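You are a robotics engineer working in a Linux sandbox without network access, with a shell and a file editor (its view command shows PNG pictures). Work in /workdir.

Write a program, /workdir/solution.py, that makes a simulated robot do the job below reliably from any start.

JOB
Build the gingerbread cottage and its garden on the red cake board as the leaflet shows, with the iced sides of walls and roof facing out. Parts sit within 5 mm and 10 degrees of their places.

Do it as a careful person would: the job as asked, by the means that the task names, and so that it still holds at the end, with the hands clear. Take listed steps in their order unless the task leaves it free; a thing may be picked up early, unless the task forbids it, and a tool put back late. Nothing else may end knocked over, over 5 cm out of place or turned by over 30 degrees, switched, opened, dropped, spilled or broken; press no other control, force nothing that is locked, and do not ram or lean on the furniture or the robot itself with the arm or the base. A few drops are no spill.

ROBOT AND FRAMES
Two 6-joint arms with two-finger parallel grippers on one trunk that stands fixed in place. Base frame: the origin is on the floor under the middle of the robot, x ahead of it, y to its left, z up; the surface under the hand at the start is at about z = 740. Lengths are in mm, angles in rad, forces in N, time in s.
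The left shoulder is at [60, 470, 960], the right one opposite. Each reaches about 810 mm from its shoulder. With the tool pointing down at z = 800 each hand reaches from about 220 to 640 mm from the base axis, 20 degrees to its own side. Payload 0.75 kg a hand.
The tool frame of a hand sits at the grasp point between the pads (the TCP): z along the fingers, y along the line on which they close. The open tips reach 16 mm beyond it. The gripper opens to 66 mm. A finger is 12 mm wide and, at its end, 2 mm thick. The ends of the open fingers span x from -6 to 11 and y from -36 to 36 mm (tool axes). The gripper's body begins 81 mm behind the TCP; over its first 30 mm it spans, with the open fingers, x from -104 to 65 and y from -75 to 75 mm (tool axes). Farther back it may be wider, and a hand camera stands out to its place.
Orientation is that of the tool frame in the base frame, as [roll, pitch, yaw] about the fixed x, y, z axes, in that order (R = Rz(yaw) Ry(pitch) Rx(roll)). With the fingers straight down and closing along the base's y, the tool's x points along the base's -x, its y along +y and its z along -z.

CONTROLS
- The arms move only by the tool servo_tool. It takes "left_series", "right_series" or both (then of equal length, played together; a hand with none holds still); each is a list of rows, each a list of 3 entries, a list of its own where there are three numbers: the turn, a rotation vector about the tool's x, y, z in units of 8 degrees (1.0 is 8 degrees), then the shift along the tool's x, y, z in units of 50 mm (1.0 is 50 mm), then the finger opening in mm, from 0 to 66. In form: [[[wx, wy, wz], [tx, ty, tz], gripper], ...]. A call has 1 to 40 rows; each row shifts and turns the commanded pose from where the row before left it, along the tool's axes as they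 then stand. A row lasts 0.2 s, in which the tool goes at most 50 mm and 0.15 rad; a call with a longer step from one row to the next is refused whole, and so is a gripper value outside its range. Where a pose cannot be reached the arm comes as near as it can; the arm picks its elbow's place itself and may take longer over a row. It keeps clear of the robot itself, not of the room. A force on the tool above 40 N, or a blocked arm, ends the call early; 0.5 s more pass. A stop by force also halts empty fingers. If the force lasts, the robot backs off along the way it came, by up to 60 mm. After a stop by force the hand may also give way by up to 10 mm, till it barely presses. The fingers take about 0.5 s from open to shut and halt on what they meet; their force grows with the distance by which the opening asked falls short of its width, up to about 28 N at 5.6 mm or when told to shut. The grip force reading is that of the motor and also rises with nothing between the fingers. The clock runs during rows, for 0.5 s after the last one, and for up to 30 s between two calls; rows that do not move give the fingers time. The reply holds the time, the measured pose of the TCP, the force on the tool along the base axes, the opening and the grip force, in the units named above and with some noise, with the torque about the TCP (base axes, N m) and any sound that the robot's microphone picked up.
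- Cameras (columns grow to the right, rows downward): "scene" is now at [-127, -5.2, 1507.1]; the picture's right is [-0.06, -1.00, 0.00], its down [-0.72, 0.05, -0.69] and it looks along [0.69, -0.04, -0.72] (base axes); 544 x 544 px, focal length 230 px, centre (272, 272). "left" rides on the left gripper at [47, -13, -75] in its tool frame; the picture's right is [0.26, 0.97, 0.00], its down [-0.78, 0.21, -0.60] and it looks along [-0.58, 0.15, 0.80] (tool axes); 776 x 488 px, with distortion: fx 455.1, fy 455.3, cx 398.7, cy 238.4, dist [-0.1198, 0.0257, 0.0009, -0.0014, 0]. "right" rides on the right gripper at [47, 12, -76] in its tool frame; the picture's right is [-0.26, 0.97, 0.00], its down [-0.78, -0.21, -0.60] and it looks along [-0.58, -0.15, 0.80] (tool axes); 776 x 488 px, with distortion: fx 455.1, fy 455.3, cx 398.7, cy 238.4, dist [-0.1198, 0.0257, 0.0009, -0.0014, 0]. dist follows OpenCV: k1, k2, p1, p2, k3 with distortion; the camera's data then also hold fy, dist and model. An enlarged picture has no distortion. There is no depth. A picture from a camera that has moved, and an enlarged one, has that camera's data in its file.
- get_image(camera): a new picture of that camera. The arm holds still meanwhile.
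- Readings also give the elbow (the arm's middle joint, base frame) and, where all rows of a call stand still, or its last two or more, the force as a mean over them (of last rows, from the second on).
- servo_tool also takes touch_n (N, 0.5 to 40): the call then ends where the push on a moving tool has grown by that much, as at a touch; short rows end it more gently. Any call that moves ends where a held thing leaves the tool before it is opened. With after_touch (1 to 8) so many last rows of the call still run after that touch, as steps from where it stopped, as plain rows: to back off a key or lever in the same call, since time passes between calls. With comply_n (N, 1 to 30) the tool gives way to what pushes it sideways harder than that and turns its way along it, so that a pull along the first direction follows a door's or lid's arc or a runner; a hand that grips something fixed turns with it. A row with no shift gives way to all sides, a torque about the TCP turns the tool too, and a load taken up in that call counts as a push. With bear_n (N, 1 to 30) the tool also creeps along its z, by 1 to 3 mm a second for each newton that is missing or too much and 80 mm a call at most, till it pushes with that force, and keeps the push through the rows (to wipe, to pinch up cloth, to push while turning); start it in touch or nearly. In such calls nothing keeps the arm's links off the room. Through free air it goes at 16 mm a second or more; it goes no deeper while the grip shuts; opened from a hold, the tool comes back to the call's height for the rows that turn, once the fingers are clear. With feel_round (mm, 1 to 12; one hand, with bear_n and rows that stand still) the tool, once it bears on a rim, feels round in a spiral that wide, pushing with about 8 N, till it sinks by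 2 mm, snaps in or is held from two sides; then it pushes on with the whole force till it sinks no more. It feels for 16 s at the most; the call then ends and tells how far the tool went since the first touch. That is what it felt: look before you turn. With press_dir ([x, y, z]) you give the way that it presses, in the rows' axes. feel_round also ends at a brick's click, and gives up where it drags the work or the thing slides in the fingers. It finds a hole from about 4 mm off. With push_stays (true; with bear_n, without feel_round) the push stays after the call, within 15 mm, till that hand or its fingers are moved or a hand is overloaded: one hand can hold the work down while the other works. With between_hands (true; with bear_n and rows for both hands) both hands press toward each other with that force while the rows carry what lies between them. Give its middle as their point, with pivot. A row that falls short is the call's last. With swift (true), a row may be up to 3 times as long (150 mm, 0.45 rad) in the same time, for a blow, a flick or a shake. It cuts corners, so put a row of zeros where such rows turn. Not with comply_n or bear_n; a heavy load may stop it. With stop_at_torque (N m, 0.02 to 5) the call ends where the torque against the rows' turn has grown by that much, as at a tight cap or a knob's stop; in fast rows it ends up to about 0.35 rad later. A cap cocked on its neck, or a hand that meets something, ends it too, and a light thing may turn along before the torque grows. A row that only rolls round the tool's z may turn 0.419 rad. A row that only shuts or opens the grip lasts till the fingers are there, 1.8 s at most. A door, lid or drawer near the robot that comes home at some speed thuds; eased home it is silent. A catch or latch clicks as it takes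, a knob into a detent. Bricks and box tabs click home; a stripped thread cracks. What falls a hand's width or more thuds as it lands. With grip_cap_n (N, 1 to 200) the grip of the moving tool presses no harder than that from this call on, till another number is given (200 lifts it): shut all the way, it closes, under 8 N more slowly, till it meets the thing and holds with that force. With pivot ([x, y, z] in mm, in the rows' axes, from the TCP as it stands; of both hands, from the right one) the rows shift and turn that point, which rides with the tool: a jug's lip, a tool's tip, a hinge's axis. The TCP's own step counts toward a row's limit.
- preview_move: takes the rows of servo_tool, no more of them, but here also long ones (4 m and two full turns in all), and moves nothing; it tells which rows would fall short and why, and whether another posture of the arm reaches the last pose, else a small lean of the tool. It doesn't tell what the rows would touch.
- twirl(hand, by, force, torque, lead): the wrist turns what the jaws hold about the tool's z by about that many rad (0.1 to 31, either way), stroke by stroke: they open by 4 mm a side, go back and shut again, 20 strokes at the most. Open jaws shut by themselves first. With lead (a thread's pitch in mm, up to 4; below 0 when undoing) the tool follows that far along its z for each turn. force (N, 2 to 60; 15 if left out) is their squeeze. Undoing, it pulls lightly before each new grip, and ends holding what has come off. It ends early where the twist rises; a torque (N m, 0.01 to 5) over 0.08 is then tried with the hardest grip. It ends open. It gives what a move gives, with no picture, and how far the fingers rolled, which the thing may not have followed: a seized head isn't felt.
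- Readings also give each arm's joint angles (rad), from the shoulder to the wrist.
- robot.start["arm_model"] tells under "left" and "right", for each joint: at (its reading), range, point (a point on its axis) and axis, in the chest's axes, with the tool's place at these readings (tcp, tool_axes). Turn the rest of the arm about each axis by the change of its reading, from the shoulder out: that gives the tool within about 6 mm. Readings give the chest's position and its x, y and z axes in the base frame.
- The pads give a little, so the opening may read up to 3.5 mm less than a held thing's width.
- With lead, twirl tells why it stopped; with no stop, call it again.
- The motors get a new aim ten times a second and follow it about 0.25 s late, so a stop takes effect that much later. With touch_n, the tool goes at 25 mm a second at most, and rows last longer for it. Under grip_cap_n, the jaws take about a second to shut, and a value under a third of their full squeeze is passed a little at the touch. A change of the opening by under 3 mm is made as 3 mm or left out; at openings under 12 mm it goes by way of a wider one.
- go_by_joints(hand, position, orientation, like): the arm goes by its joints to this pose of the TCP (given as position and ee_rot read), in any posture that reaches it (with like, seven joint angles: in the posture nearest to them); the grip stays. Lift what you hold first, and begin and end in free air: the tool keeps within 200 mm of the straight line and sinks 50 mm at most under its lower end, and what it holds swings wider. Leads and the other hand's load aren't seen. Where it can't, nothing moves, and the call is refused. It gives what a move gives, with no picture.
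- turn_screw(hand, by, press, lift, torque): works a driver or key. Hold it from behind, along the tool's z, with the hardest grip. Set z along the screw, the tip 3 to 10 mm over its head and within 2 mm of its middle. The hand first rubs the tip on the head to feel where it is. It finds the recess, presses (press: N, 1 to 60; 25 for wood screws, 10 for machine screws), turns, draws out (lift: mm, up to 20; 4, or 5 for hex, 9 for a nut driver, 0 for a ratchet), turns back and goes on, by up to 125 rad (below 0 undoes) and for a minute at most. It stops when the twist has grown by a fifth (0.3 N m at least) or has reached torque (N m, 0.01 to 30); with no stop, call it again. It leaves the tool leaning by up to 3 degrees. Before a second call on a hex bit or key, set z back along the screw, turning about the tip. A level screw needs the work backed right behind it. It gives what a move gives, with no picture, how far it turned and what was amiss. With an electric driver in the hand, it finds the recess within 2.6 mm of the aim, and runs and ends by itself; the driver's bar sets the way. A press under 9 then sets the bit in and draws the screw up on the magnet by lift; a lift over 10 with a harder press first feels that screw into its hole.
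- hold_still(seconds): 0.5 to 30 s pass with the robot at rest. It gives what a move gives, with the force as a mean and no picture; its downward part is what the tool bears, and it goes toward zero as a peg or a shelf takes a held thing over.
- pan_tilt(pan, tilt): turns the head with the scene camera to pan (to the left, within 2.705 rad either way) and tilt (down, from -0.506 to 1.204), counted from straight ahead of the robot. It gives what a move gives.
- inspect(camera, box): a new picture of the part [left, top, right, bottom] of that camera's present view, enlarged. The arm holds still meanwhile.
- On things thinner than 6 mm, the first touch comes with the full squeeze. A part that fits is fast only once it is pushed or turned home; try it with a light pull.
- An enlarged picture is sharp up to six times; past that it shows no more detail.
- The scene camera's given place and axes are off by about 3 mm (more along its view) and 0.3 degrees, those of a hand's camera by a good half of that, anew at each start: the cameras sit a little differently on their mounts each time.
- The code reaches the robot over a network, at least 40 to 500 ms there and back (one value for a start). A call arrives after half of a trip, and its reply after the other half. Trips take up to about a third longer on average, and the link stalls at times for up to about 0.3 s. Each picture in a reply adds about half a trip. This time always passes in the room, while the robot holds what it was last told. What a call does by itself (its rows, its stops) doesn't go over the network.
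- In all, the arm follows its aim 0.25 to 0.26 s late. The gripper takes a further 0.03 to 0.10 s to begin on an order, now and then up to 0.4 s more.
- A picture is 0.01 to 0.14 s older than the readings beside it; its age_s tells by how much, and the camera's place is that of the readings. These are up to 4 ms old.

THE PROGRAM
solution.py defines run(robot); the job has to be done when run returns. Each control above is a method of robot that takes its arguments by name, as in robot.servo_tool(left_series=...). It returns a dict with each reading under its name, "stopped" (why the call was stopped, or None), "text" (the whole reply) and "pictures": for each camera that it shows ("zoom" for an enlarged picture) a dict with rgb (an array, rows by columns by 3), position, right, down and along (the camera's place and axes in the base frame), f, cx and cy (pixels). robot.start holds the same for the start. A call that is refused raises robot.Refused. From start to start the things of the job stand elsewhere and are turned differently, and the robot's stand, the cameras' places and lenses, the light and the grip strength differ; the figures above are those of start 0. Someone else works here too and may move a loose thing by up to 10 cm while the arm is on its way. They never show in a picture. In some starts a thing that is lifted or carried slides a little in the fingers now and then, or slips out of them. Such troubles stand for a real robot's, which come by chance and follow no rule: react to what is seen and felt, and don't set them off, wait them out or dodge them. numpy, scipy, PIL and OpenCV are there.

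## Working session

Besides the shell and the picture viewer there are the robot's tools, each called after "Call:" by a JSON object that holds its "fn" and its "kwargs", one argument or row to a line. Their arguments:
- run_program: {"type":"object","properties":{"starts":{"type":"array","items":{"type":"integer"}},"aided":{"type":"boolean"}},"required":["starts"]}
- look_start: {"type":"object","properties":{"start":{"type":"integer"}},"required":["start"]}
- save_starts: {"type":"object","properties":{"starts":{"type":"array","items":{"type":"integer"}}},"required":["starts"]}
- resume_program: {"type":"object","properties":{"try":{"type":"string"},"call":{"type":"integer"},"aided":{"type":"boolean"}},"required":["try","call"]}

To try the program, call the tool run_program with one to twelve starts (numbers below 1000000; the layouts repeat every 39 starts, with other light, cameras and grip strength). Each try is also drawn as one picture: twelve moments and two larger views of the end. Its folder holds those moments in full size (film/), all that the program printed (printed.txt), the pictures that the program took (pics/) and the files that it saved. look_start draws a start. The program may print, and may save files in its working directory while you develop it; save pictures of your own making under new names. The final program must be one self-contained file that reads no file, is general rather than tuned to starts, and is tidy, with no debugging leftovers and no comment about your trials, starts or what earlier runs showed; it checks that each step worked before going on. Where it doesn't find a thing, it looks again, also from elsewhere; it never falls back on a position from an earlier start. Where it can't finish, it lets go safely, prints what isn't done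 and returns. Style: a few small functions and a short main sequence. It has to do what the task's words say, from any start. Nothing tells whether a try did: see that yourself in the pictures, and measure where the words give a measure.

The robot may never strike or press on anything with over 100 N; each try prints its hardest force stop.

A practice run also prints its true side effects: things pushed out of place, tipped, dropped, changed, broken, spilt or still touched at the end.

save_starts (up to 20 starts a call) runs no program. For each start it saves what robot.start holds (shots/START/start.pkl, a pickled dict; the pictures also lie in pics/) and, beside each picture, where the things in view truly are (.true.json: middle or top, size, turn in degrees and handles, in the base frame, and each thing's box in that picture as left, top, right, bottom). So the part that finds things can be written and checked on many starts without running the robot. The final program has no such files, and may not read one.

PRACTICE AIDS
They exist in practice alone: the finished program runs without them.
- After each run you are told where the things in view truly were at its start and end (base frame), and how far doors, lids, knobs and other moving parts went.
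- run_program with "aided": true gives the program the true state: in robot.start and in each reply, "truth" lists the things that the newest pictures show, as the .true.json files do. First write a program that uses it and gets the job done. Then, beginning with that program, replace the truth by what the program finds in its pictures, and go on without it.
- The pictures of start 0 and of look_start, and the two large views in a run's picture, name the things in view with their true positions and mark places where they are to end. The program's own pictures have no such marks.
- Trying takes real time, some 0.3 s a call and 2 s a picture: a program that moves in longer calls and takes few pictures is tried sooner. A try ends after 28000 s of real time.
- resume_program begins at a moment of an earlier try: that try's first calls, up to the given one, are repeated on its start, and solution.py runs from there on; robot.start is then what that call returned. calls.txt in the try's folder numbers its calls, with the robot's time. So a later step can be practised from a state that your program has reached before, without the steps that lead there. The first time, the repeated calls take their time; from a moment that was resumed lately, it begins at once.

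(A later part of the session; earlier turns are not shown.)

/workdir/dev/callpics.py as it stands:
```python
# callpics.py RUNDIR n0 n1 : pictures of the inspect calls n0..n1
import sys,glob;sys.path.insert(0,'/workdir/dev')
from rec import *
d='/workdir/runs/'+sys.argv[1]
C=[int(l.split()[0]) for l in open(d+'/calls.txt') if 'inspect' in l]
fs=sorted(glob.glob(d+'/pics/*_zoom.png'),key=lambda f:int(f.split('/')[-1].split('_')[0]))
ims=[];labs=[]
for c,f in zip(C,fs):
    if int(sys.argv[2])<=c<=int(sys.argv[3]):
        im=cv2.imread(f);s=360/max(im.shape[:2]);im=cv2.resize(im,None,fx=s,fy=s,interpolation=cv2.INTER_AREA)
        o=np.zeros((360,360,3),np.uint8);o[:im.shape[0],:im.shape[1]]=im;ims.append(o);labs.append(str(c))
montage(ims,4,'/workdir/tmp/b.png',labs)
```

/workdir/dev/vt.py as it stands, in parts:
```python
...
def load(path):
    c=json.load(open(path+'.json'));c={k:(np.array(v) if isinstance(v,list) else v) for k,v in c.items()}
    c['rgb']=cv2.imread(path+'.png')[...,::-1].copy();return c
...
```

View /workdir/tmp/b.png

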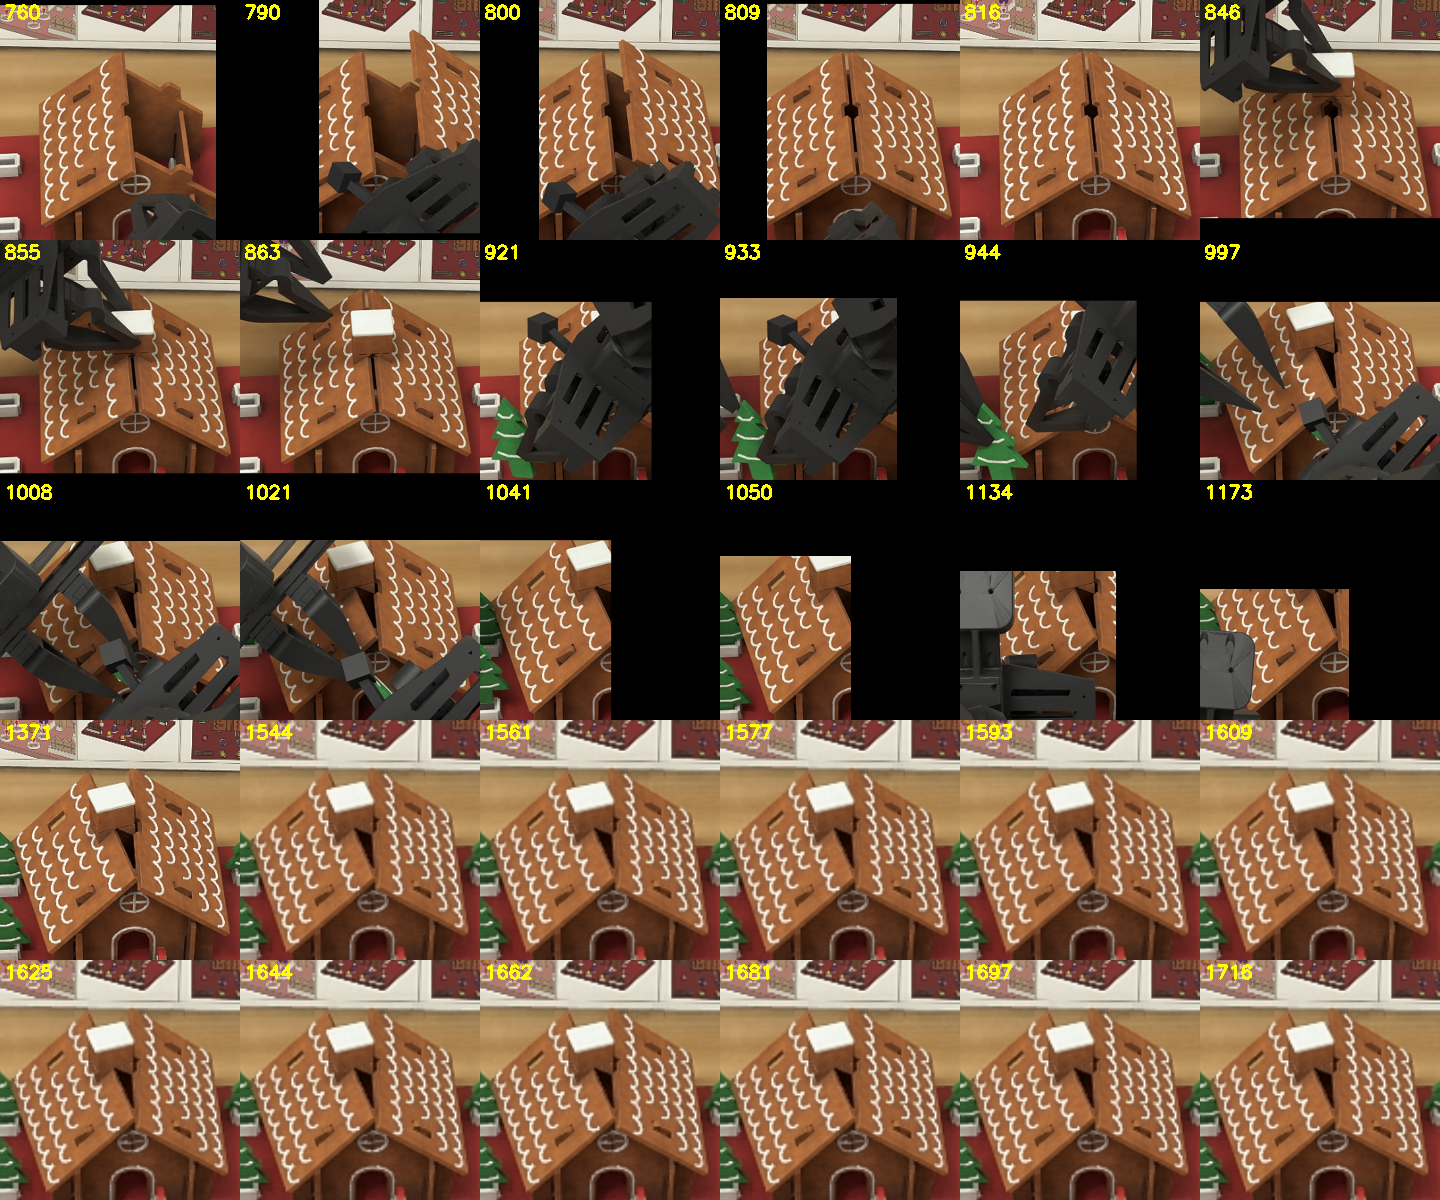

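```bash
cd /workdir && python dev/callpics.py 027_start224907 944 978; cat src/d_hand.py src/e_plan.py
```

```text
# ---------------------------------------------------------------- hands

LOWEST = np.array([-2.9, -1.7, 0.52, -2.9, 0.25, -2.9])
HIGHEST = np.array([2.9, 1.18, 2.95, 2.9, 2.08, 2.9])
AT_EASE = np.array([0.3, 0.15, 0.45, 0.3, 0.45, 0.3])
SCATTER = np.array([1.6, 2.5, 3.5, 2, 2.5, 2.3]) / 1000
BIAS_SIGMA = np.array([0.5, 0.6, 0.6, 1.2, 1.2, 1.2])
PAD = np.array([3, 0, 12])
GRIP_FORCE, SHARED_GRIP_FORCE, WIDE_OPEN = 18, 13, 66


def pose_reading(reply, side):
    return pose(Rotation.from_euler('xyz', reply[side + '_ee_rot']).as_matrix(), reply[side + '_position'])


def joint_readings(reply, side):
    """An arm's joint angles, refined by the steadier reading of its tool's position."""
    joints = np.delete(reply[side + '_joint angles'], 2)
    here, *beside = tool_pose(side, joints + np.eye(7, 6, -1) / 1000)[:, :3, 3]
    return joints + np.linalg.pinv((beside - here).T) @ (reply[side + '_position'] - here) / 1000


class Hand(Body):
    """An arm's tool. Its true joint angles are the readings plus a bias that is found by sight."""

    def __init__(self, robot, side):
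        super().__init__(side, palm_shape(side), sharp=False)
        self.robot, self.side, self.other = robot, side, None
        self.load, self.hold = None, None
        self.bias, self.doubt = np.zeros(6), 3.0
        self.fingers = [Body('finger', shape, self, sharp=not root)
                        for sign in (1, -1) for root, shape in enumerate(finger_shapes(sign))]
        self.limbs = [Body('limb', Shape(box(-25, x, -25, 25, -20, 320, DARK), 12), sharp=False) for x in (80, 25)]
        self.pinch = Body('pinch', None, self, shift(*PAD))
        mount = inv(pose_reading(robot.start, side)) @ camera_pose(robot.start['pictures'][side])
        self.camera = Camera(robot, side, self, mount)
        self.read(robot.start)
        self.aim, self.lead, self.jaws = self.joints, np.zeros(6), WIDE_OPEN

    def read(self, reply):
        self.joints, self.opening = joint_readings(reply, self.side), reply[self.side + '_opening']
        self.show(self.angles, self.opening)

    @property
    def angles(self):
        return self.joints + self.bias

    def show(self, angles, opening):
        """Sets the model of the arm to these true angles and this opening."""
        self.limbs[0].local, self.limbs[1].local, self.local = links(self.side, angles)
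        for finger, sign in zip(self.fingers, (1, 1, -1, -1)):
            finger.local = shift(y=sign * opening / 2)

    def looseness(self):
        """The sigmas by which the load may move between the pads. A flat one is first laid flush with them."""
        if self.load.is_round:
            return np.array([2, 0.3, 2] + [3 * self.doubt] * 3)
        x, _, z, at = self.pinch.local[:3].T * (1, 0, 1)
        self.pinch.local = frame(z, x, at)
        return np.array([2, 0.3, 2, 0.5, 3, 0.5])

    def pieces(self):
        return [self] + self.fingers + self.limbs

    def twists(self):
        steps = inv(self.local) @ tool_pose(self.side, self.angles + np.eye(6) * np.radians(0.01))
        return 100 * np.hstack([steps[:, :3, 3], rotation_vector(steps)])

    def nudge(self, step):
        self.bias = self.bias + np.radians(step)
        self.show(self.angles, self.opening)

    @cached_property
    def feelers(self):
        """Points on the shut gripper, densest at its tips, and the side to which each opens."""
        finger = np.vstack([body.shape.cloud for body in self.fingers[:2]])
        finger = np.vstack([thinned(finger[finger[:, 2] > -12], 4), thinned(finger[finger[:, 2] <= -12], 10)])
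        groups = [finger, finger * (1, -1, 1), thinned(self.shape.cloud, 18), thinned(self.shape.edges[:, 0], 8)]
        points, sides = np.vstack(groups), np.repeat([Y, -Y, 0 * Y, 0 * Y], [len(group) for group in groups], 0)
        order = np.argsort(-points[:, 2])
        return points[order], sides[order]

    def hull(self, tools, openings, share=slice(None)):
        """The gripper's points at these tool poses, from the tips back, and the margin that each has to keep."""
        points, sides = self.feelers[0][share], self.feelers[1][share]
        return apply(tools, points + np.multiply.outer(openings, sides) / 2), 0.08 * norm(points - PAD, axis=1)

    def angles_for(self, tools):
        angles = joints_for(self.side, tools)
        if np.isnan(angles).any():
            raise Setback(f'too far for the {self.side} arm')
        return angles

    def strain(self, tools):
        """How hard each tool pose is on the joints; infinite where the arm can't take it.

        A hand with a load may go a little farther, since its hold is never quite the planned one.
        """
        joints = joints_for(self.side, tools) - self.bias
        slack = np.minimum(joints - LOWEST, HIGHEST - joints) / AT_EASE
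        return np.where((slack > -0.15 * bool(self.load)).all(-1), ((1 - slack).clip(0) ** 2).sum(-1), np.inf)

    def play(self, aims):
        """Commands these joint angles, one a row."""
        poses = tool_pose(self.side, np.array([self.aim, *aims]))
        steps = inv(poses[:-1]) @ poses[1:]
        rows = [[rotation.tolist(), move.tolist(), float(self.jaws)]
                for rotation, move in zip(rotation_vector(steps) / np.radians(8), steps[:, :3, 3] / 50)]
        self.aim, force = aims[-1], GRIP_FORCE if self.jaws or self.other.jaws else SHARED_GRIP_FORCE
        for first in range(0, len(rows), 40):
            reply = self.robot.servo_tool(**{self.side + '_series': rows[first:first + 40]}, grip_cap_n=force)
            self.read(reply)
            self.other.read(reply)
            if reply['stopped'] or 'out of reach' in reply['text']:
                self.aim, self.lead = self.joints, np.zeros(6)
                raise Setback(reply['stopped']) if reply['stopped'] else Shortfall(f'the {self.side} arm fell short')

    @property
    def sag(self):
        """How far the aim is ahead of the joints, beyond their friction."""
        return self.aim - self.joints - self.lead

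    def pressing(self, sag):
        """How far the aim lies beyond what the tool touches, given the sag that the arm had in free air."""
        return gap(tool_pose(self.side, self.joints + self.sag - sag), tool_pose(self.side, self.joints))[0]

    def unwind(self, sag, rows=3):
        """Stops pressing: takes the aim back to the sag that the arm had in free air."""
        self.play(np.linspace(self.aim, self.joints + self.lead + sag, rows + 1)[1:])

    def follow(self, path, pace):
        """Goes along true joint angles at pace mm a row. Each joint's aim leads it by the play of its friction."""
        aims = [self.aim]
        for step in np.diff([self.angles, *path], axis=0):
            reach = norm((apply(tool_pose(self.side, aims[-1]), -HAND * Z) - SHOULDER[self.side])[:2])
            lead = np.array([4.2, max(0.026 * reach, 8), 5.8, 2, 1, 5]) / 1000
            lead = (self.lead * (step != 0) + 10 * step).clip(-lead, lead)
            aims.append(aims[-1] + step + lead - self.lead)
            self.lead = lead
        poses = tool_pose(self.side, np.array(aims))
        distances, degrees = gap(poses[:-1], poses[1:])
        progress = np.cumsum([0, *np.maximum(distances, 6 * degrees) / pace])
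        self.doubt = max(self.doubt, min(self.doubt + progress[-1] * pace / 250, 1))
        count = int(progress[-1] + min(progress[-1], 3)) + 1
        speeds = np.minimum(np.minimum(np.arange(count) + 1, count - np.arange(count)), 3)
        rows = np.cumsum([*speeds, 0]) / speeds.sum() * progress[-1]
        self.play(np.column_stack([np.interp(rows, progress, joint) for joint in np.transpose(aims)]))

    def steer(self, target, pace=10):
        """Goes straight to a true tool pose."""
        distance, degrees = gap(self.pose, target)
        path = self.angles_for(straight(self.pose, target, int(distance / 8 + degrees / 2) + 2))
        if abs(np.diff(path, axis=0)).max() > 0.5:
            raise Setback(f'the {self.side} arm has no straight way')
        self.follow(path[1:], pace)

    def home_in(self, target, points=PAD[None], lax=0 * Z):
        """Brings these points of the tool exactly to a pose, less so along the lax direction.

        The last millimetres are made with as few joints as will do, since each adds its scatter.
        """
        if gap(self.pose, target)[0] > 6:
            self.steer(target)
        choices, before = np.array(list(itertools.product((0, 1), repeat=6))), 120
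        for _ in range(4):
            tools = tool_pose(self.side, self.angles + np.eye(7, 6, -1) * SCATTER)
            offsets = (apply(tools, points) - apply(target, points)) @ (np.eye(3) - 0.7 * np.outer(lax, lax))
            turns = 30 * rotation_vector(inv(target) @ tools)
            error, *beside = np.hstack([offsets.reshape(7, -1) / len(points) ** 0.5, turns])
            rates = (beside - error) * choices[..., None]
            steps = -np.linalg.solve(rates @ rates.swapaxes(1, 2) + 0.003 * np.eye(6), (rates @ error)[..., None])
            left = ((error + (steps * rates).sum(1)) ** 2).sum(1) + (rates ** 2).sum((1, 2))
            if left.min() > left[0] - 0.25 or left[0] > max(0.6 * before, 5):
                break
            before = left[0]
            self.follow([self.angles + steps[left.argmin(), :, 0] * SCATTER], 12)

    def grip(self, opening):
        """Opens or shuts the fingers. A hand that already holds the part eases its grip first."""
        if opening != self.jaws:
            self.jaws = opening
            if not opening and self.other.load:
                self.other.play([self.other.aim] * 2)
            self.play([self.aim] * (2 if opening else 6))


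# ---------------------------------------------------------------- parts and their grasps

Hold = namedtuple('Hold', 'hand tool width opening')
Plan = namedtuple('Plan', 'cost hold meeting taker', defaults=(None, None, None))
STANDOFF, LIFT, HOVER = 55, 45, 30
DETOUR = 3
ON_TABLE = np.array([1, 1, 0.002, 0.002, 0.002, 0.35])
RESTING, JUST_LET_GO = np.array([1.5, 1.5, 0.25, 2, 2, 2]), np.array([1.5, 1.5, 2, 4, 4, 2])


class Grasps(namedtuple('Grasps', 'tools widths openings flaws')):
    """Tool poses in a part's frame, with the part's width there, the opening to come with, and a cost."""

    def hold(self, hand, k):
        return Hold(hand, self.tools[k], self.widths[k], self.openings[k])

    def plan(self, hand, costs):
        return Plan(costs.min(), self.hold(hand, costs.argmin()))


def alike_grasps(tools, width, gape, flaws):
    return Grasps(tools, *np.broadcast_arrays(width, width + gape, flaws + np.zeros(len(tools))))


def joined(*grasps):
    return Grasps(*map(np.concatenate, zip(*grasps)))


def pinches(shape, spots, closing, width, flaws=0.0, rolls=(0,), gape=16):
    """Pinches at these spots of a part, from all sides."""
    leans = turn(closing, np.arange(0, 360, 15))[:, None] @ frame(-Z, np.cross(Z, closing)) @ turn(Z, rolls)
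    leans = leans.reshape(-1, 4, 4) @ shift(*-PAD)
    tools = np.concatenate([shift(*spot) @ leans for spot in spots])
    flaws = np.repeat(flaws + norm(np.array(spots) - shape.middle, axis=1) / 80, len(leans))
    x, y, z = abs(apply(inv(tools), thinned(shape.cloud, 4)) - PAD + 90 * Z).transpose(2, 0, 1)
    between = (x < 38 - z / 3) & (z < 96)
    fits = np.where(between, (z > 62) & (y < width / 2 + 1.2), z > 26).all(1)
    return alike_grasps(tools[fits], width, gape, flaws[fits])


def edge_pinches(x, heights, width, gape):
    """Pinches across the edges of a cookie, for when it lies flat."""
    choices = itertools.product((0, 180), {x, -x}, heights, range(-30, 31, 15), (1, -1))
    tools = [turn(Z, side) @ shift(across, 2.3 - 5 * np.sin(np.radians(abs(lean))), z) @ turn(X, lean)
             @ frame(Y, up * Z) @ shift(-PAD[0], 0, -16) for side, across, z, lean, up in choices]
    return alike_grasps(np.array(tools), width, gape, 5)


def cookie_grasps(shape, *edges):
    spots, inset = insets([loop[:, ::2] for loop in shape.faces[0][0]], 1)
    rings = [thinned(spots[abs(inset - depth) < 0.6], 3 + shape.radius / 5) for depth in (5, 9, 14, 20)]
    return joined(edge_pinches(*edges), *[pinches(shape, np.insert(ring, 1, 0, 1), Y, 6, flaw, rolls=(0, 180))
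                                          for ring, flaw in zip(rings, (1.2, 0.5, 0.15, 0)) if len(ring)])


def chimney_grasps(shape):
    """Pinches in the middle of the faces, and near their edges, where they leave room for the other hand."""
    spots, flaws = np.array([(0, 0, 20), (0, 0, 25), (9, 0, 23), (-9, 0, 23)]), np.array([0, 0, 0.3, 0.3])
    return joined(pinches(shape, spots, Y, 24.5, flaws),
                  pinches(shape, spots[:, [1, 0, 2]] * (1, 0.7, 1), X, 30, flaws))


def lollipop_grasps(shape):
    """Pinches on the ball, square to the stick or slanting. The thin stick doesn't bear a grip."""
    return joined(*[pinches(shape, [52.5 * Z], unit(Y + slant * Z), 21, abs(slant) + (16 - gape) / 12, gape=gape)
                    for slant in (0, 0.4, -0.4, 0.8, -0.8) for gape in (16, 7)])


def gumdrop_grasps(shape):
    spots, flaws = np.outer([5, 9, 11.5, 14], Z), np.array([0.4, 0, 0.1, 0.6])
    end_on = shift(z=10) @ frame(X, Y) @ turn(Z, [0, 180]) @ shift(*-PAD)
    return joined(pinches(shape, spots, Y, 17.5, flaws), pinches(shape, spots, Y, 17.5, flaws + 0.6, gape=7),
                  alike_grasps(end_on, 20, 14, 1.5))


def handles(places, width):
    """Pinches from above on what stands at these places of a plate."""
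    leans = turn(Y, [-20, -10, 0, 10, 20])[:, None] @ turn(Z, [0, 180])
    leans = shift(z=5) @ leans.reshape(-1, 4, 4) @ frame(-Z, X) @ shift(*-PAD)
    tools = np.concatenate([place @ leans for place in places])
    return alike_grasps(tools, width, 16, 10 * (1 + tools[:, 2, 2]))


class Site(Body):
    """Where a part can be put: the length, direction and play of the way in, and the parts that bear it there."""

    def __init__(self, plate, local, stroke, way_out=Z, play=1.3, bearers=()):
        super().__init__('site', None, plate, local)
        self.stroke, self.way_out, self.play, self.bearers = stroke, way_out, play, bearers

    def seat(self, height=0):
        """The part's pose at this height over its seat, which moves along with the bearers."""
        offsets = [body.centre - apply(body.site.pose, body.shape.middle) for body in self.bearers]
        return shift(*np.mean(offsets or [0 * Z], 0)) @ self.pose @ shift(*height * self.way_out)

    def exit(self):
        """The straight move that takes a part from its seat to well over it."""
        return self.pose[:3, :3] @ self.way_out * (self.stroke + HOVER)


class Part(Body):
    """A part with its site, holders and resting poses in which to grasp it anew, and the turns that leave it alike."""

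    def __init__(self, name, shape, grasps, site, holders=(), rests=(), alike=1, leeway=RESTING):
        super().__init__(name, shape)
        self.grasps, self.site, self.holders, self.rests, self.leeway = grasps, site, holders, rests, leeway
        self.turns, self.is_round = turn(Z, np.arange(alike) * 360 / alike), alike > 2

    def hinges(self):
        return pose(self.pose[:3, :3].T, self.shape.middle)

    def shun(self, tool):
        """Adds to the cost of the grasps that are like this one."""
        distances, degrees = gap(self.turns[:, None] @ tool, self.grasps.tools)
        self.grasps = self.grasps._replace(flaws=self.grasps.flaws + ((distances < 10) & (degrees < 20)).any(0))


# ---------------------------------------------------------------- planning

class Obstacles:
    def __init__(self, bodies):
        self.tree = cKDTree(np.concatenate([body.points for body in bodies]), 32, balanced_tree=False)

    def room(self, points, margins, most=12):
        """The least room, up to the most that matters, that sets of points have beyond their margins."""
        distances = self.tree.query(points, eps=0.1, distance_upper_bound=most + np.max(margins))[0]
        return (np.minimum(distances, points[..., 2] - TABLE) - margins).min(-1).clip(max=most)


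def crowding(room, least):
    return np.where(room > least, 1.5 * (1 - room / 12) ** 2, np.inf)


def access(hand, poses, grasps, way_out, obstacles, least):
    """For each pose of a part and each grasp, the cost of getting the fingers there and of taking the way out."""
    tools = shift(*3 * unit(way_out)) @ poses[:, None] @ grasps.tools
    costs = np.max([hand.strain(t) for t in (tools, tools @ shift(z=-STANDOFF), shift(*way_out) @ tools)], 0)
    rooms = np.full((2,) + costs.shape, 12.0)
    stations = [(0, tools, grasps.widths), (0, tools, grasps.openings),
                (1, tools @ shift(z=-25), grasps.openings), (1, shift(*20 * unit(way_out)) @ tools, grasps.widths)]
    for share in (slice(0, 24), slice(24, None, 9), slice(25, None, 2)):
        for k, station, openings in stations:
            live = np.nonzero(np.isfinite(costs) & (rooms.min(0) > least))
            room = obstacles.room(*hand.hull(station[live], openings[live[1]], share))
            rooms[k][live] = np.minimum(rooms[k][live], room)
    return costs + crowding(rooms, least).mean(0) + grasps.flaws


def favoured(costs, count):
    """Draws indices, those with low costs most often."""
    odds = np.exp((costs.min() - costs) / 0.5)
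    return RANDOM.choice(len(costs), count, p=odds / odds.sum())


def cheapest(plans):
    return min(plans, key=lambda plan: plan.cost)


def way_out(part):
    """The straight move that frees a part from where it is."""
    return part.site.exit() if norm((part.pose - part.site.pose)[:3, 3]) < part.site.stroke + 5 else LIFT * Z


class Planner:
    """Finds the holds by which a part gets to a site. Cookies may change hands on the way; sweets are too small."""

    def __init__(self, part, hands, obstacles, meeting, least):
        self.part, self.hands, self.obstacles, self.meeting, self.least = part, hands, obstacles, meeting, least
        self.at = cache(lambda site: self.starts(site.seat(), site.exit()))

    def starts(self, where, way_out):
        """Each hand's grasps of the part in a pose, each from its best side and with the cost of holding it so."""
        grasps, turns = self.part.grasps, self.part.turns
        costs = {hand: access(hand, where @ turns, grasps, way_out, self.obstacles, self.least) for hand in self.hands}
        return {hand: grasps._replace(tools=turns[cost.argmin(0)] @ grasps.tools, flaws=cost.min(0))
                for hand, cost in costs.items()}

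    def from_rest(self, starts, site):
        ends = self.at(site)
        return self.best(site, [(hand, grasps, grasps.flaws + ends[hand].flaws) for hand, grasps in starts.items()])

    def from_hold(self, hand, site):
        """A plan from a hand's present hold. Where it has no hand-over, its tool is turned to suit the seat."""
        tool, width, turns = inv(self.part.pose) @ hand.pose, hand.hold.width, self.part.turns
        start = alike_grasps(tool[None], width, hand.hold.opening - width, 0)
        costs = access(hand, site.seat() @ turns, start, site.exit(), self.obstacles, self.least - 1.3)
        return self.best(site, [(hand, start._replace(tools=turns[costs.argmin()] @ start.tools), costs.min(0))])

    def onward(self, stop, site, stops):
        """The cost from a stopover to a site, for sweets perhaps by way of one more."""
        def cost(here, there):
            return DETOUR + self.from_rest(self.at(here), there).cost

        return min([cost(stop, site)] + [cost(stop, via) + cost(via, site) for via in stops if self.part.is_round])

    def best(self, site, options):
        plans = [starts.plan(hand, direct) for hand, starts, direct in options]
        for count, (hand, starts, _) in itertools.product((1, 2), options):
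            if cheapest(plans).cost > DETOUR * count + starts.flaws.min() + 1 and not self.part.is_round:
                plans.append(self.relay(hand, starts, site, count))
        return cheapest(plans)

    def relay(self, hand, starts, site, count, tries=2500):
        """The best of many random chains of holds with this many hand-overs."""
        grasps, hands, best = self.part.grasps, [hand, hand.other, hand][:count + 1], Plan(np.inf)
        stages = [starts] + [grasps] * (count - 1) + [self.at(site)[hands[-1]]]
        if not all(np.isfinite(stage.flaws).any() for stage in stages):
            return best
        for k, stage in enumerate(stages):
            picks = favoured(stage.flaws, tries)
            stages[k] = Grasps(*(column[picks] for column in stage))
            stages[k].tools[:] = RANDOM.choice(self.part.turns if k else [np.eye(4)], tries) @ stages[k].tools
        offsets = [inv(given.tools) @ taken.tools for given, taken in zip(stages, stages[1:])]
        meetings, strains = zip(*map(self.meet, hands, offsets))
        costs = DETOUR * count + sum(strains) + sum(stage.flaws for stage in stages)
        for n in np.argsort(costs)[:700]:
            if costs[n] + 0.3 >= best.cost:
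                break
            holds = [stage.hold(hand, n) for stage, hand in zip(stages, hands)]
            cost = costs[n] + sum(self.closeness(meetings[k][n], *holds[k:k + 2]) for k in range(count))
            best = cheapest([best, Plan(cost, holds[0], meetings[0][n], holds[1])])
        return best

    def meet(self, giver, offsets):
        """For each offset from the giving to the taking tool, an easy and low pose of the giver, and its cost."""
        places = self.meeting + RANDOM.uniform((-30, -60, 0), (40, 60, 120), (4000, 3)) + self.part.shape.radius * Z
        pool = random_poses(places)
        own = giver.strain(pool) + (pool[:, 2, 2] + 0.4).clip(0) + (places[:, 2] - places[:, 2].min()) / 150
        choices = favoured(own, (len(offsets), 30))
        takers = pool[choices] @ offsets[:, None]
        strain = np.maximum(giver.other.strain(takers), giver.other.strain(takers @ shift(z=-STANDOFF)))
        strain += own[choices] + (takers[..., 2, 2] + 0.4).clip(0) + 3 * (offsets[:, None, 2, 2] - 0.2).clip(0)
        return pool[choices[np.arange(len(offsets)), strain.argmin(1)]], strain.min(1)

    def closeness(self, meeting, giver, taker):
        """The cost of two grippers' nearness to each other and to other things, as the one comes and the other goes."""
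        where, backing = meeting @ inv(giver.tool), straight(shift(), shift(z=-STANDOFF), 3)
        given, margins = giver.hand.hull(meeting @ backing, (giver.width + giver.opening) / 2)
        taken, _ = taker.hand.hull(where @ taker.tool @ backing, (taker.width + taker.opening) / 2)
        room, least = self.obstacles.room(apply(where, self.part.shape.cloud[::5]), 12), 3 if giver.hand.load else 4
        for hold, still, moving in ((giver, given[0], taken), (taker, taken[0], given)):
            if room > least:
                solid = np.vstack([still, apply(where @ hold.tool, hold.hand.shape.cloud)])
                distances, _ = cKDTree(solid, balanced_tree=False).query(moving, distance_upper_bound=30)
                room = min(room, (distances - margins).min())
        is_clear = room > least and self.obstacles.room(np.vstack([given, taken]), margins + 13).min() > 0
        return crowding(room, least) if is_clear else np.inf


def sweep(corners):
    """Closely spaced joint angles along a path through these corners."""
    levers = np.array([600, 600, 450, 250, 250, 150])
    return np.concatenate([np.linspace(a, b, int(norm((b - a) * levers) / 15) + 2)[1:]
                           for a, b in zip(corners, corners[1:])])


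def route(hand, goal, obstacles):
    """A path to these true joint angles that keeps the gripper, the forearm and the load clear."""
    points, margins = hand.hull(np.eye(4), hand.opening)
    if hand.load:
        load = apply(inv(hand.pose) @ hand.load.pose, thinned(hand.load.shape.cloud, 7))
        points, margins = np.vstack([points, load]), np.append(margins, np.full(len(load), 2))
    bone = np.outer(np.linspace(0, FOREARM, 9), Z)
    margins = np.append(margins, np.full(len(bone), 30))

    def room(angles, among=obstacles):
        _, fore, tool = links(hand.side, angles)
        return among.room(np.vstack([apply(tool, points), apply(fore, bone)]), margins, 26)

    def escape(angles):
        """Short steps away from the other hand, till there is room."""
        moves = pose(position=15 * unit(RANDOM.normal(size=(40, 3))))
        trials = joints_for(hand.side, moves @ tool_pose(hand.side, angles))
        best = max([angles, *trials[np.isfinite(trials).all(1)]], key=lambda trial: room(trial, other_hand))
        return [angles] + (escape(best) if min(room(best, other_hand) - 1, 20) > room(angles, other_hand) else [])

    start, at_start, at_goal = hand.angles, room(hand.angles), room(goal)
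    other_hand = Obstacles(hand.other.pieces())
    ends = escape(start), escape(goal)
    for attempt in range(400):
        leaving, coming = ends if attempt % 2 == 0 or attempt < 60 else ([start], [goal])
        lifts = RANDOM.uniform(0, min(0.05 * attempt, 0.7), (2, 1)) * np.eye(6)[1]
        vias = [leaving[-1], coming[-1]] - lifts + RANDOM.normal(size=(2, 6)) * (attempt > 12) * RANDOM.uniform(0, 0.3)
        path = sweep([*leaving, *vias.clip(np.minimum(LOWEST, goal), np.maximum(HIGHEST, goal)), *coming[::-1]])
        steps = np.arange(len(path))
        need = np.minimum(at_start - 4 + 2 * steps, at_goal - 4 + 2 * steps[::-1]).clip(max=25 - attempt / 30)
        if all(room(path[k]) >= need[k] for k in RANDOM.permutation(steps)):
            return path
    raise Setback(f'no free way for the {hand.side} arm')
```

View /workdir/tmp/b.png

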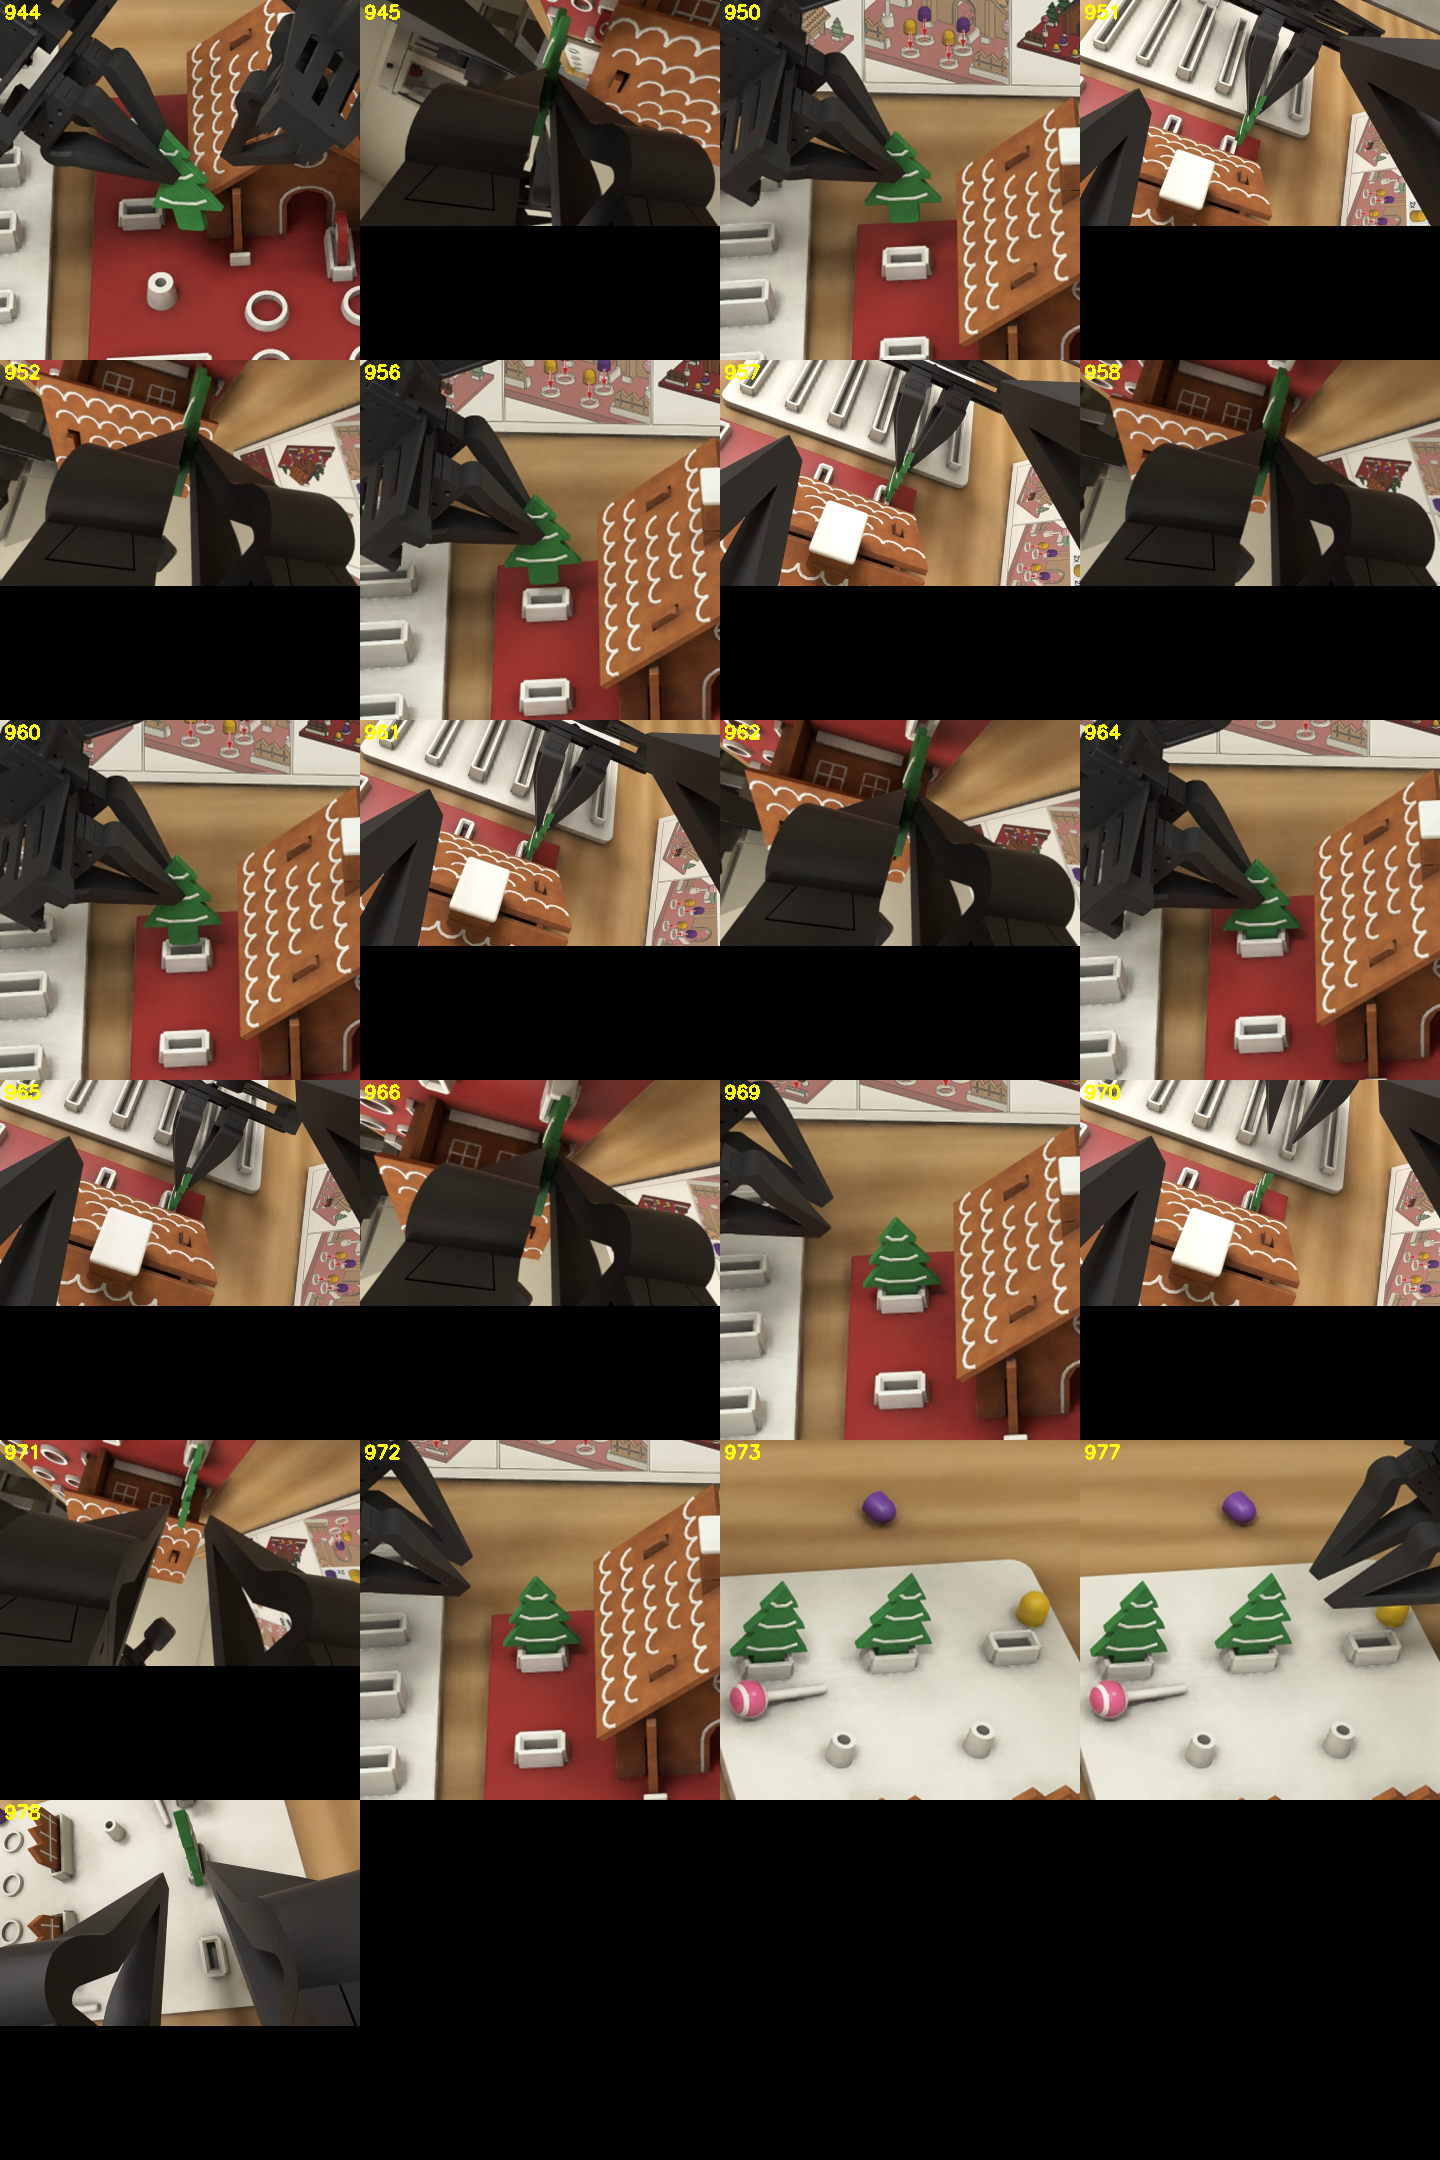

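```bash
cd /workdir && python dev/callpics.py 027_start224907 990 1010; python - <<'E'
import json,glob,numpy as np
d='/workdir/runs/027_start224907'
C=[int(l.split()[0]) for l in open(d+'/calls.txt') if 'inspect' in l]
fs=sorted(glob.glob(d+'/pics/*_zoom.json'),key=lambda f:int(f.split('/')[-1].split('_')[0]))
for c,f in zip(C,fs):
    j=json.load(open(f))
    if 965<c<1030 and j['position'][2]<1400: print(c,j['position'],j['along'],j['right'])
E
```

```text
966 [522.3, 124.9, 825.0] [0.1386, -0.9772, -0.161] [0.9651, 0.1698, -0.1994]
970 [489.7, -155.2, 1069.0] [0.1639, 0.5645, -0.809] [0.9555, 0.113, 0.2724]
971 [522.2, 163.7, 862.6] [0.131, -0.9771, -0.1678] [0.9656, 0.164, -0.2017]
978 [560.9, -451.3, 910.1] [-0.1491, 0.2214, -0.9638] [0.9534, -0.2263, -0.1994]
982 [561.0, -439.9, 888.6] [-0.1455, 0.1834, -0.9723] [0.9499, -0.249, -0.1891]
987 [561.9, -425.6, 872.4] [-0.1395, 0.2036, -0.9691] [0.9467, -0.2598, -0.1908]
991 [561.5, -426.2, 916.2] [-0.1447, 0.2115, -0.9666] [0.9458, -0.2574, -0.1979]
995 [356.0, -62.3, 933.8] [0.2131, -0.2565, -0.9427] [0.2919, -0.9041, 0.3119]
998 [487.3, 46.5, 910.1] [-0.723, -0.688, -0.0627] [0.6318, -0.6952, 0.3428]
999 [356.1, -63.2, 932.0] [0.2108, -0.2611, -0.9421] [0.2921, -0.9029, 0.3155]
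1004 [477.7, 22.1, 885.7] [-0.7204, -0.6935, 0.0037] [0.6483, -0.6716, 0.3587]
1005 [356.5, -63.6, 931.2] [0.2097, -0.2627, -0.9419] [0.292, -0.9025, 0.3167]
1009 [468.4, 7.3, 869.3] [-0.7107, -0.7034, -0.0127] [0.6532, -0.6665, 0.3594]
1010 [356.7, -64.1, 930.5] [0.2085, -0.2644, -0.9416] [0.2921, -0.902, 0.3179]
1015 [471.5, 8.0, 872.3] [-0.7154, -0.6987, -0.0045] [0.646, -0.6639, 0.3765]
1016 [356.8, -64.3, 930.1] [0.2079, -0.2654, -0.9414] [0.2921, -0.9017, 0.3186]
1022 [471.5, 8.4, 872.5] [-0.7164, -0.6977, -0.0047] [0.6451, -0.665, 0.3762]
1029 [572.0, -199.2, 1087.6] [-0.2898, 0.6364, -0.7149] [0.3134, -0.6426, -0.6991]
```

View /workdir/tmp/b.png

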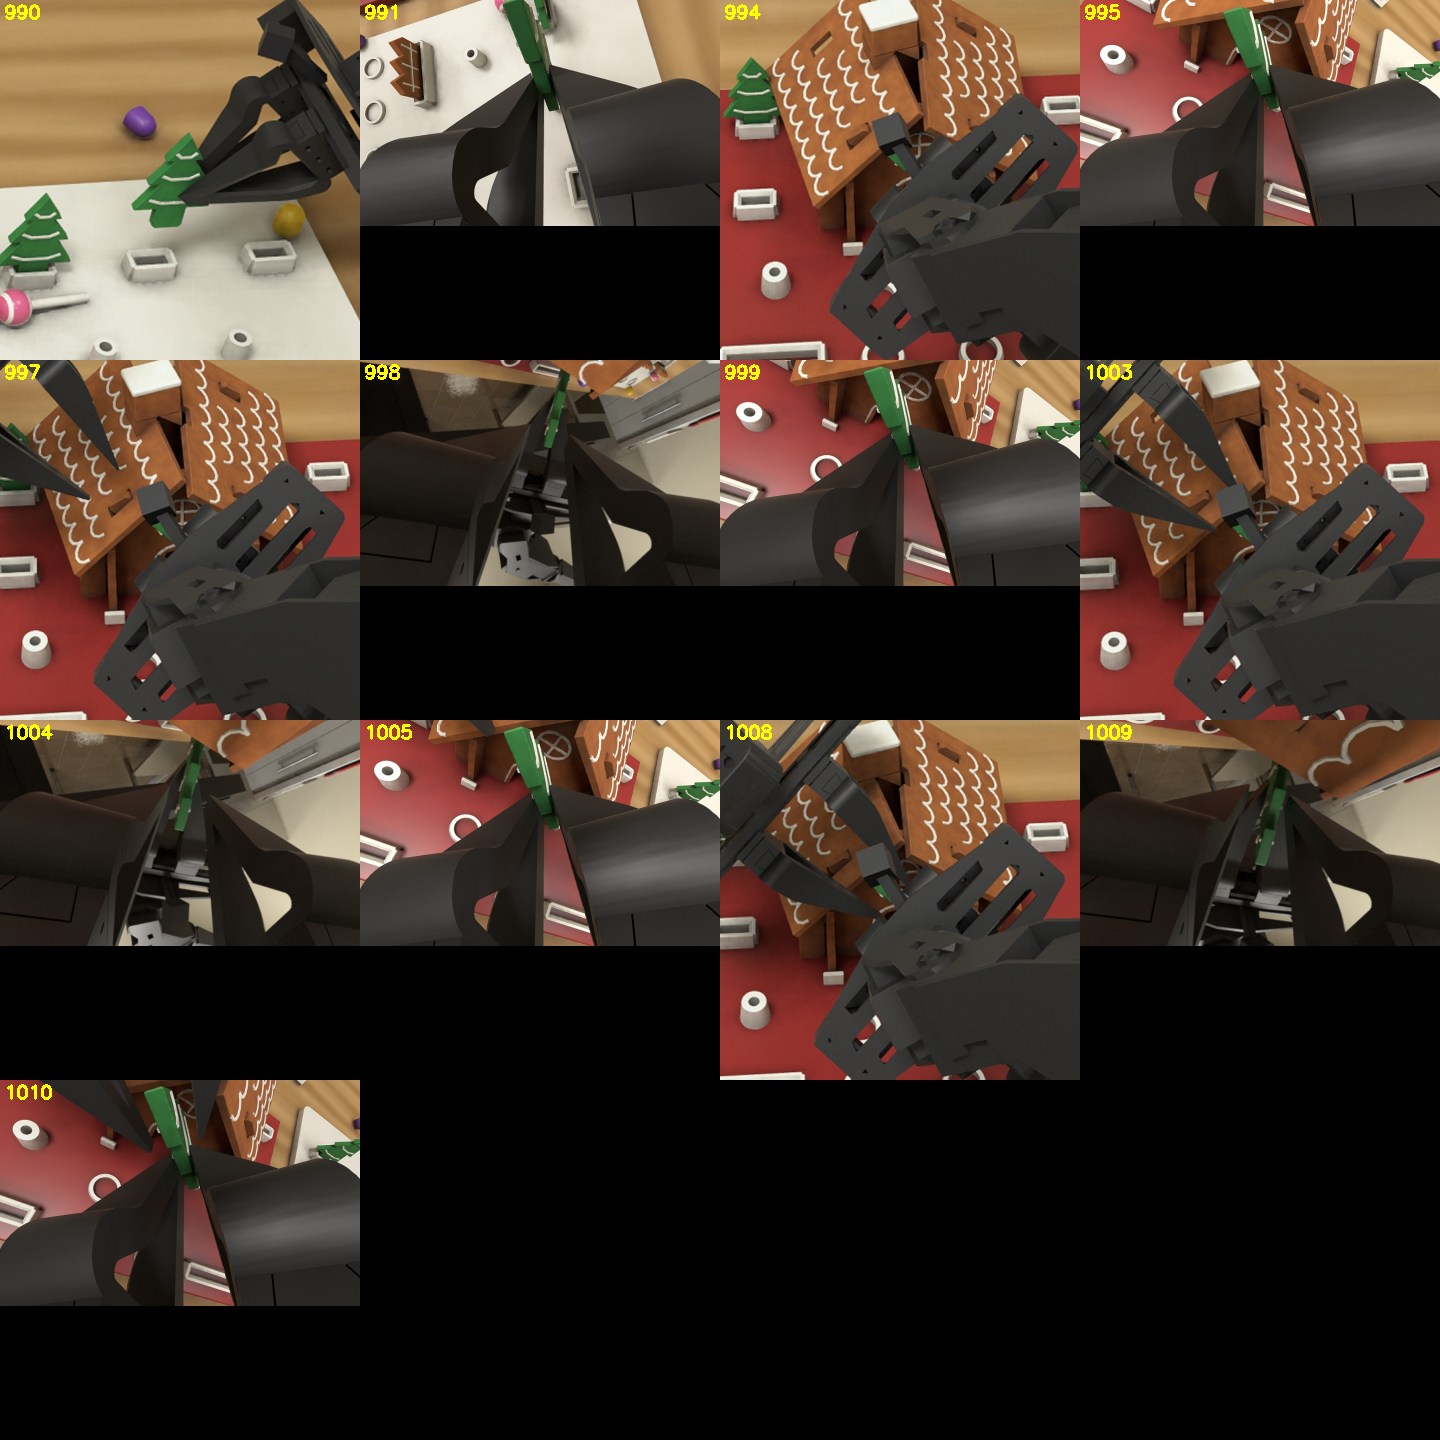

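```bash
cd /workdir && cat src/a_geometry.py | sed -n 88,140p; grep -n "def palm_shape" -A16 src/b_shapes.py; cat dev/build.py
```

```text
def thinned(points, spacing):
    """One of the points from each cell of a grid."""
    return points[np.unique(np.round(points / spacing), axis=0, return_index=True)[1]]


# ---------------------------------------------------------------- arm kinematics

SHOULDER = {'left': np.array([60, 470, 960.0]), 'right': np.array([60, -470, 960.0])}
MIRROR = {'left': np.array([-1, 1, 1, -1, 1, -1]), 'right': np.ones(6)}
UPPER_ARM, FOREARM, HAND = np.array([59.55, 0, 300]), 300.0, 199.8


def spin(axis, angle):
    """Rotation matrices about axis number 0, 1 or 2."""
    i, j = (axis + 1) % 3, (axis + 2) % 3
    matrix = np.zeros(np.shape(angle) + (3, 3))
    matrix[..., axis, axis] = 1
    matrix[..., i, i] = matrix[..., j, j] = np.cos(angle)
    matrix[..., j, i], matrix[..., i, j] = np.sin(angle), -np.sin(angle)
    return matrix


def links(side, joints):
    """Poses of the upper arm, the forearm and the tool."""
    q = (joints * MIRROR[side]).T
    upper = pose(spin(2, q[0]) @ spin(1, q[1]), SHOULDER[side])
    fore = upper @ pose(spin(1, q[2]) @ spin(2, q[3]), UPPER_ARM)
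    return upper, fore, fore @ pose(spin(1, q[4]) @ spin(2, q[5]), FOREARM * Z) @ shift(z=HAND)


def tool_pose(side, joints):
    return links(side, joints)[2]


def joints_for(side, tool):
    """Joint angles for a tool pose or an array of them; NaN where the arm is too short."""
    wrist = tool[..., :3, 3] - HAND * tool[..., :3, 2] - SHOULDER[side]
    upper, crook = norm(UPPER_ARM), np.arctan2(UPPER_ARM[0], UPPER_ARM[2])
    cosine = ((wrist ** 2).sum(-1) - upper ** 2 - FOREARM ** 2) / (2 * upper * FOREARM)
    bend = np.arccos(np.where(abs(cosine) <= 1, cosine, np.nan))
    waist = np.arctan2(wrist[..., 1], wrist[..., 0])
    lean = (np.arctan2(norm(wrist[..., :2], axis=-1), wrist[..., 2]) - crook
            - np.arctan2(FOREARM * np.sin(bend), upper + FOREARM * np.cos(bend)))
    rest = (spin(2, waist) @ spin(1, lean + bend + crook)).swapaxes(-1, -2) @ tool[..., :3, :3]
    hand = [np.arctan2(rest[..., 1, 2], rest[..., 0, 2]), np.arccos(rest[..., 2, 2].clip(-1, 1)),
            np.arctan2(rest[..., 2, 1], -rest[..., 2, 0])]
    return np.stack([waist, lean, bend + crook] + hand, -1) * MIRROR[side]
288:def palm_shape(side):
289-    """The gripper's rail, motor, cameras and wrist."""
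290-    lens = -13 if side == 'left' else 13
291-    return Shape(box(-20, 20, -75, 75, -95, -70, DARK) + box(-34, 32, -35, 35, -94, -80, DARK)
292-                 + box(-38, 15, -17, 17, -165, -93, DARK) + box(-114, -38, -22, 22, -134, -92, DARK)
293-                 + box(30, 64, lens - 9, lens + 9, -91, -77, DARK) + box(-22, 22, -28, 28, -220, -135, DARK), grain=6)
# build.py dev [ONLY] [extra file] | final
import sys,re;sys.path.insert(0,'/workdir/dev')
from lib import *
s=source()
s=re.sub(r"\bp\('(\w+)', (-?[\d.]+)\)",lambda m:'%g'%round(PARAMS.get(m[1],float(m[2])),1),s)
if sys.argv[1]=='dev':
    s="import os\nfor _k in('OMP_NUM_THREADS','OPENBLAS_NUM_THREADS'): os.environ[_k]='1'\n"+s+f"\nONLY={sys.argv[2] if len(sys.argv)>2 else None}\n"+open('/workdir/dev/state.py').read()+open('/workdir/dev/hooks.py').read()+''.join(open(f).read() for f in sys.argv[3:])
open('/workdir/solution.py','w').write(s);compile(s,'solution.py','exec');print(len(s.split('\n')),'lines')
```

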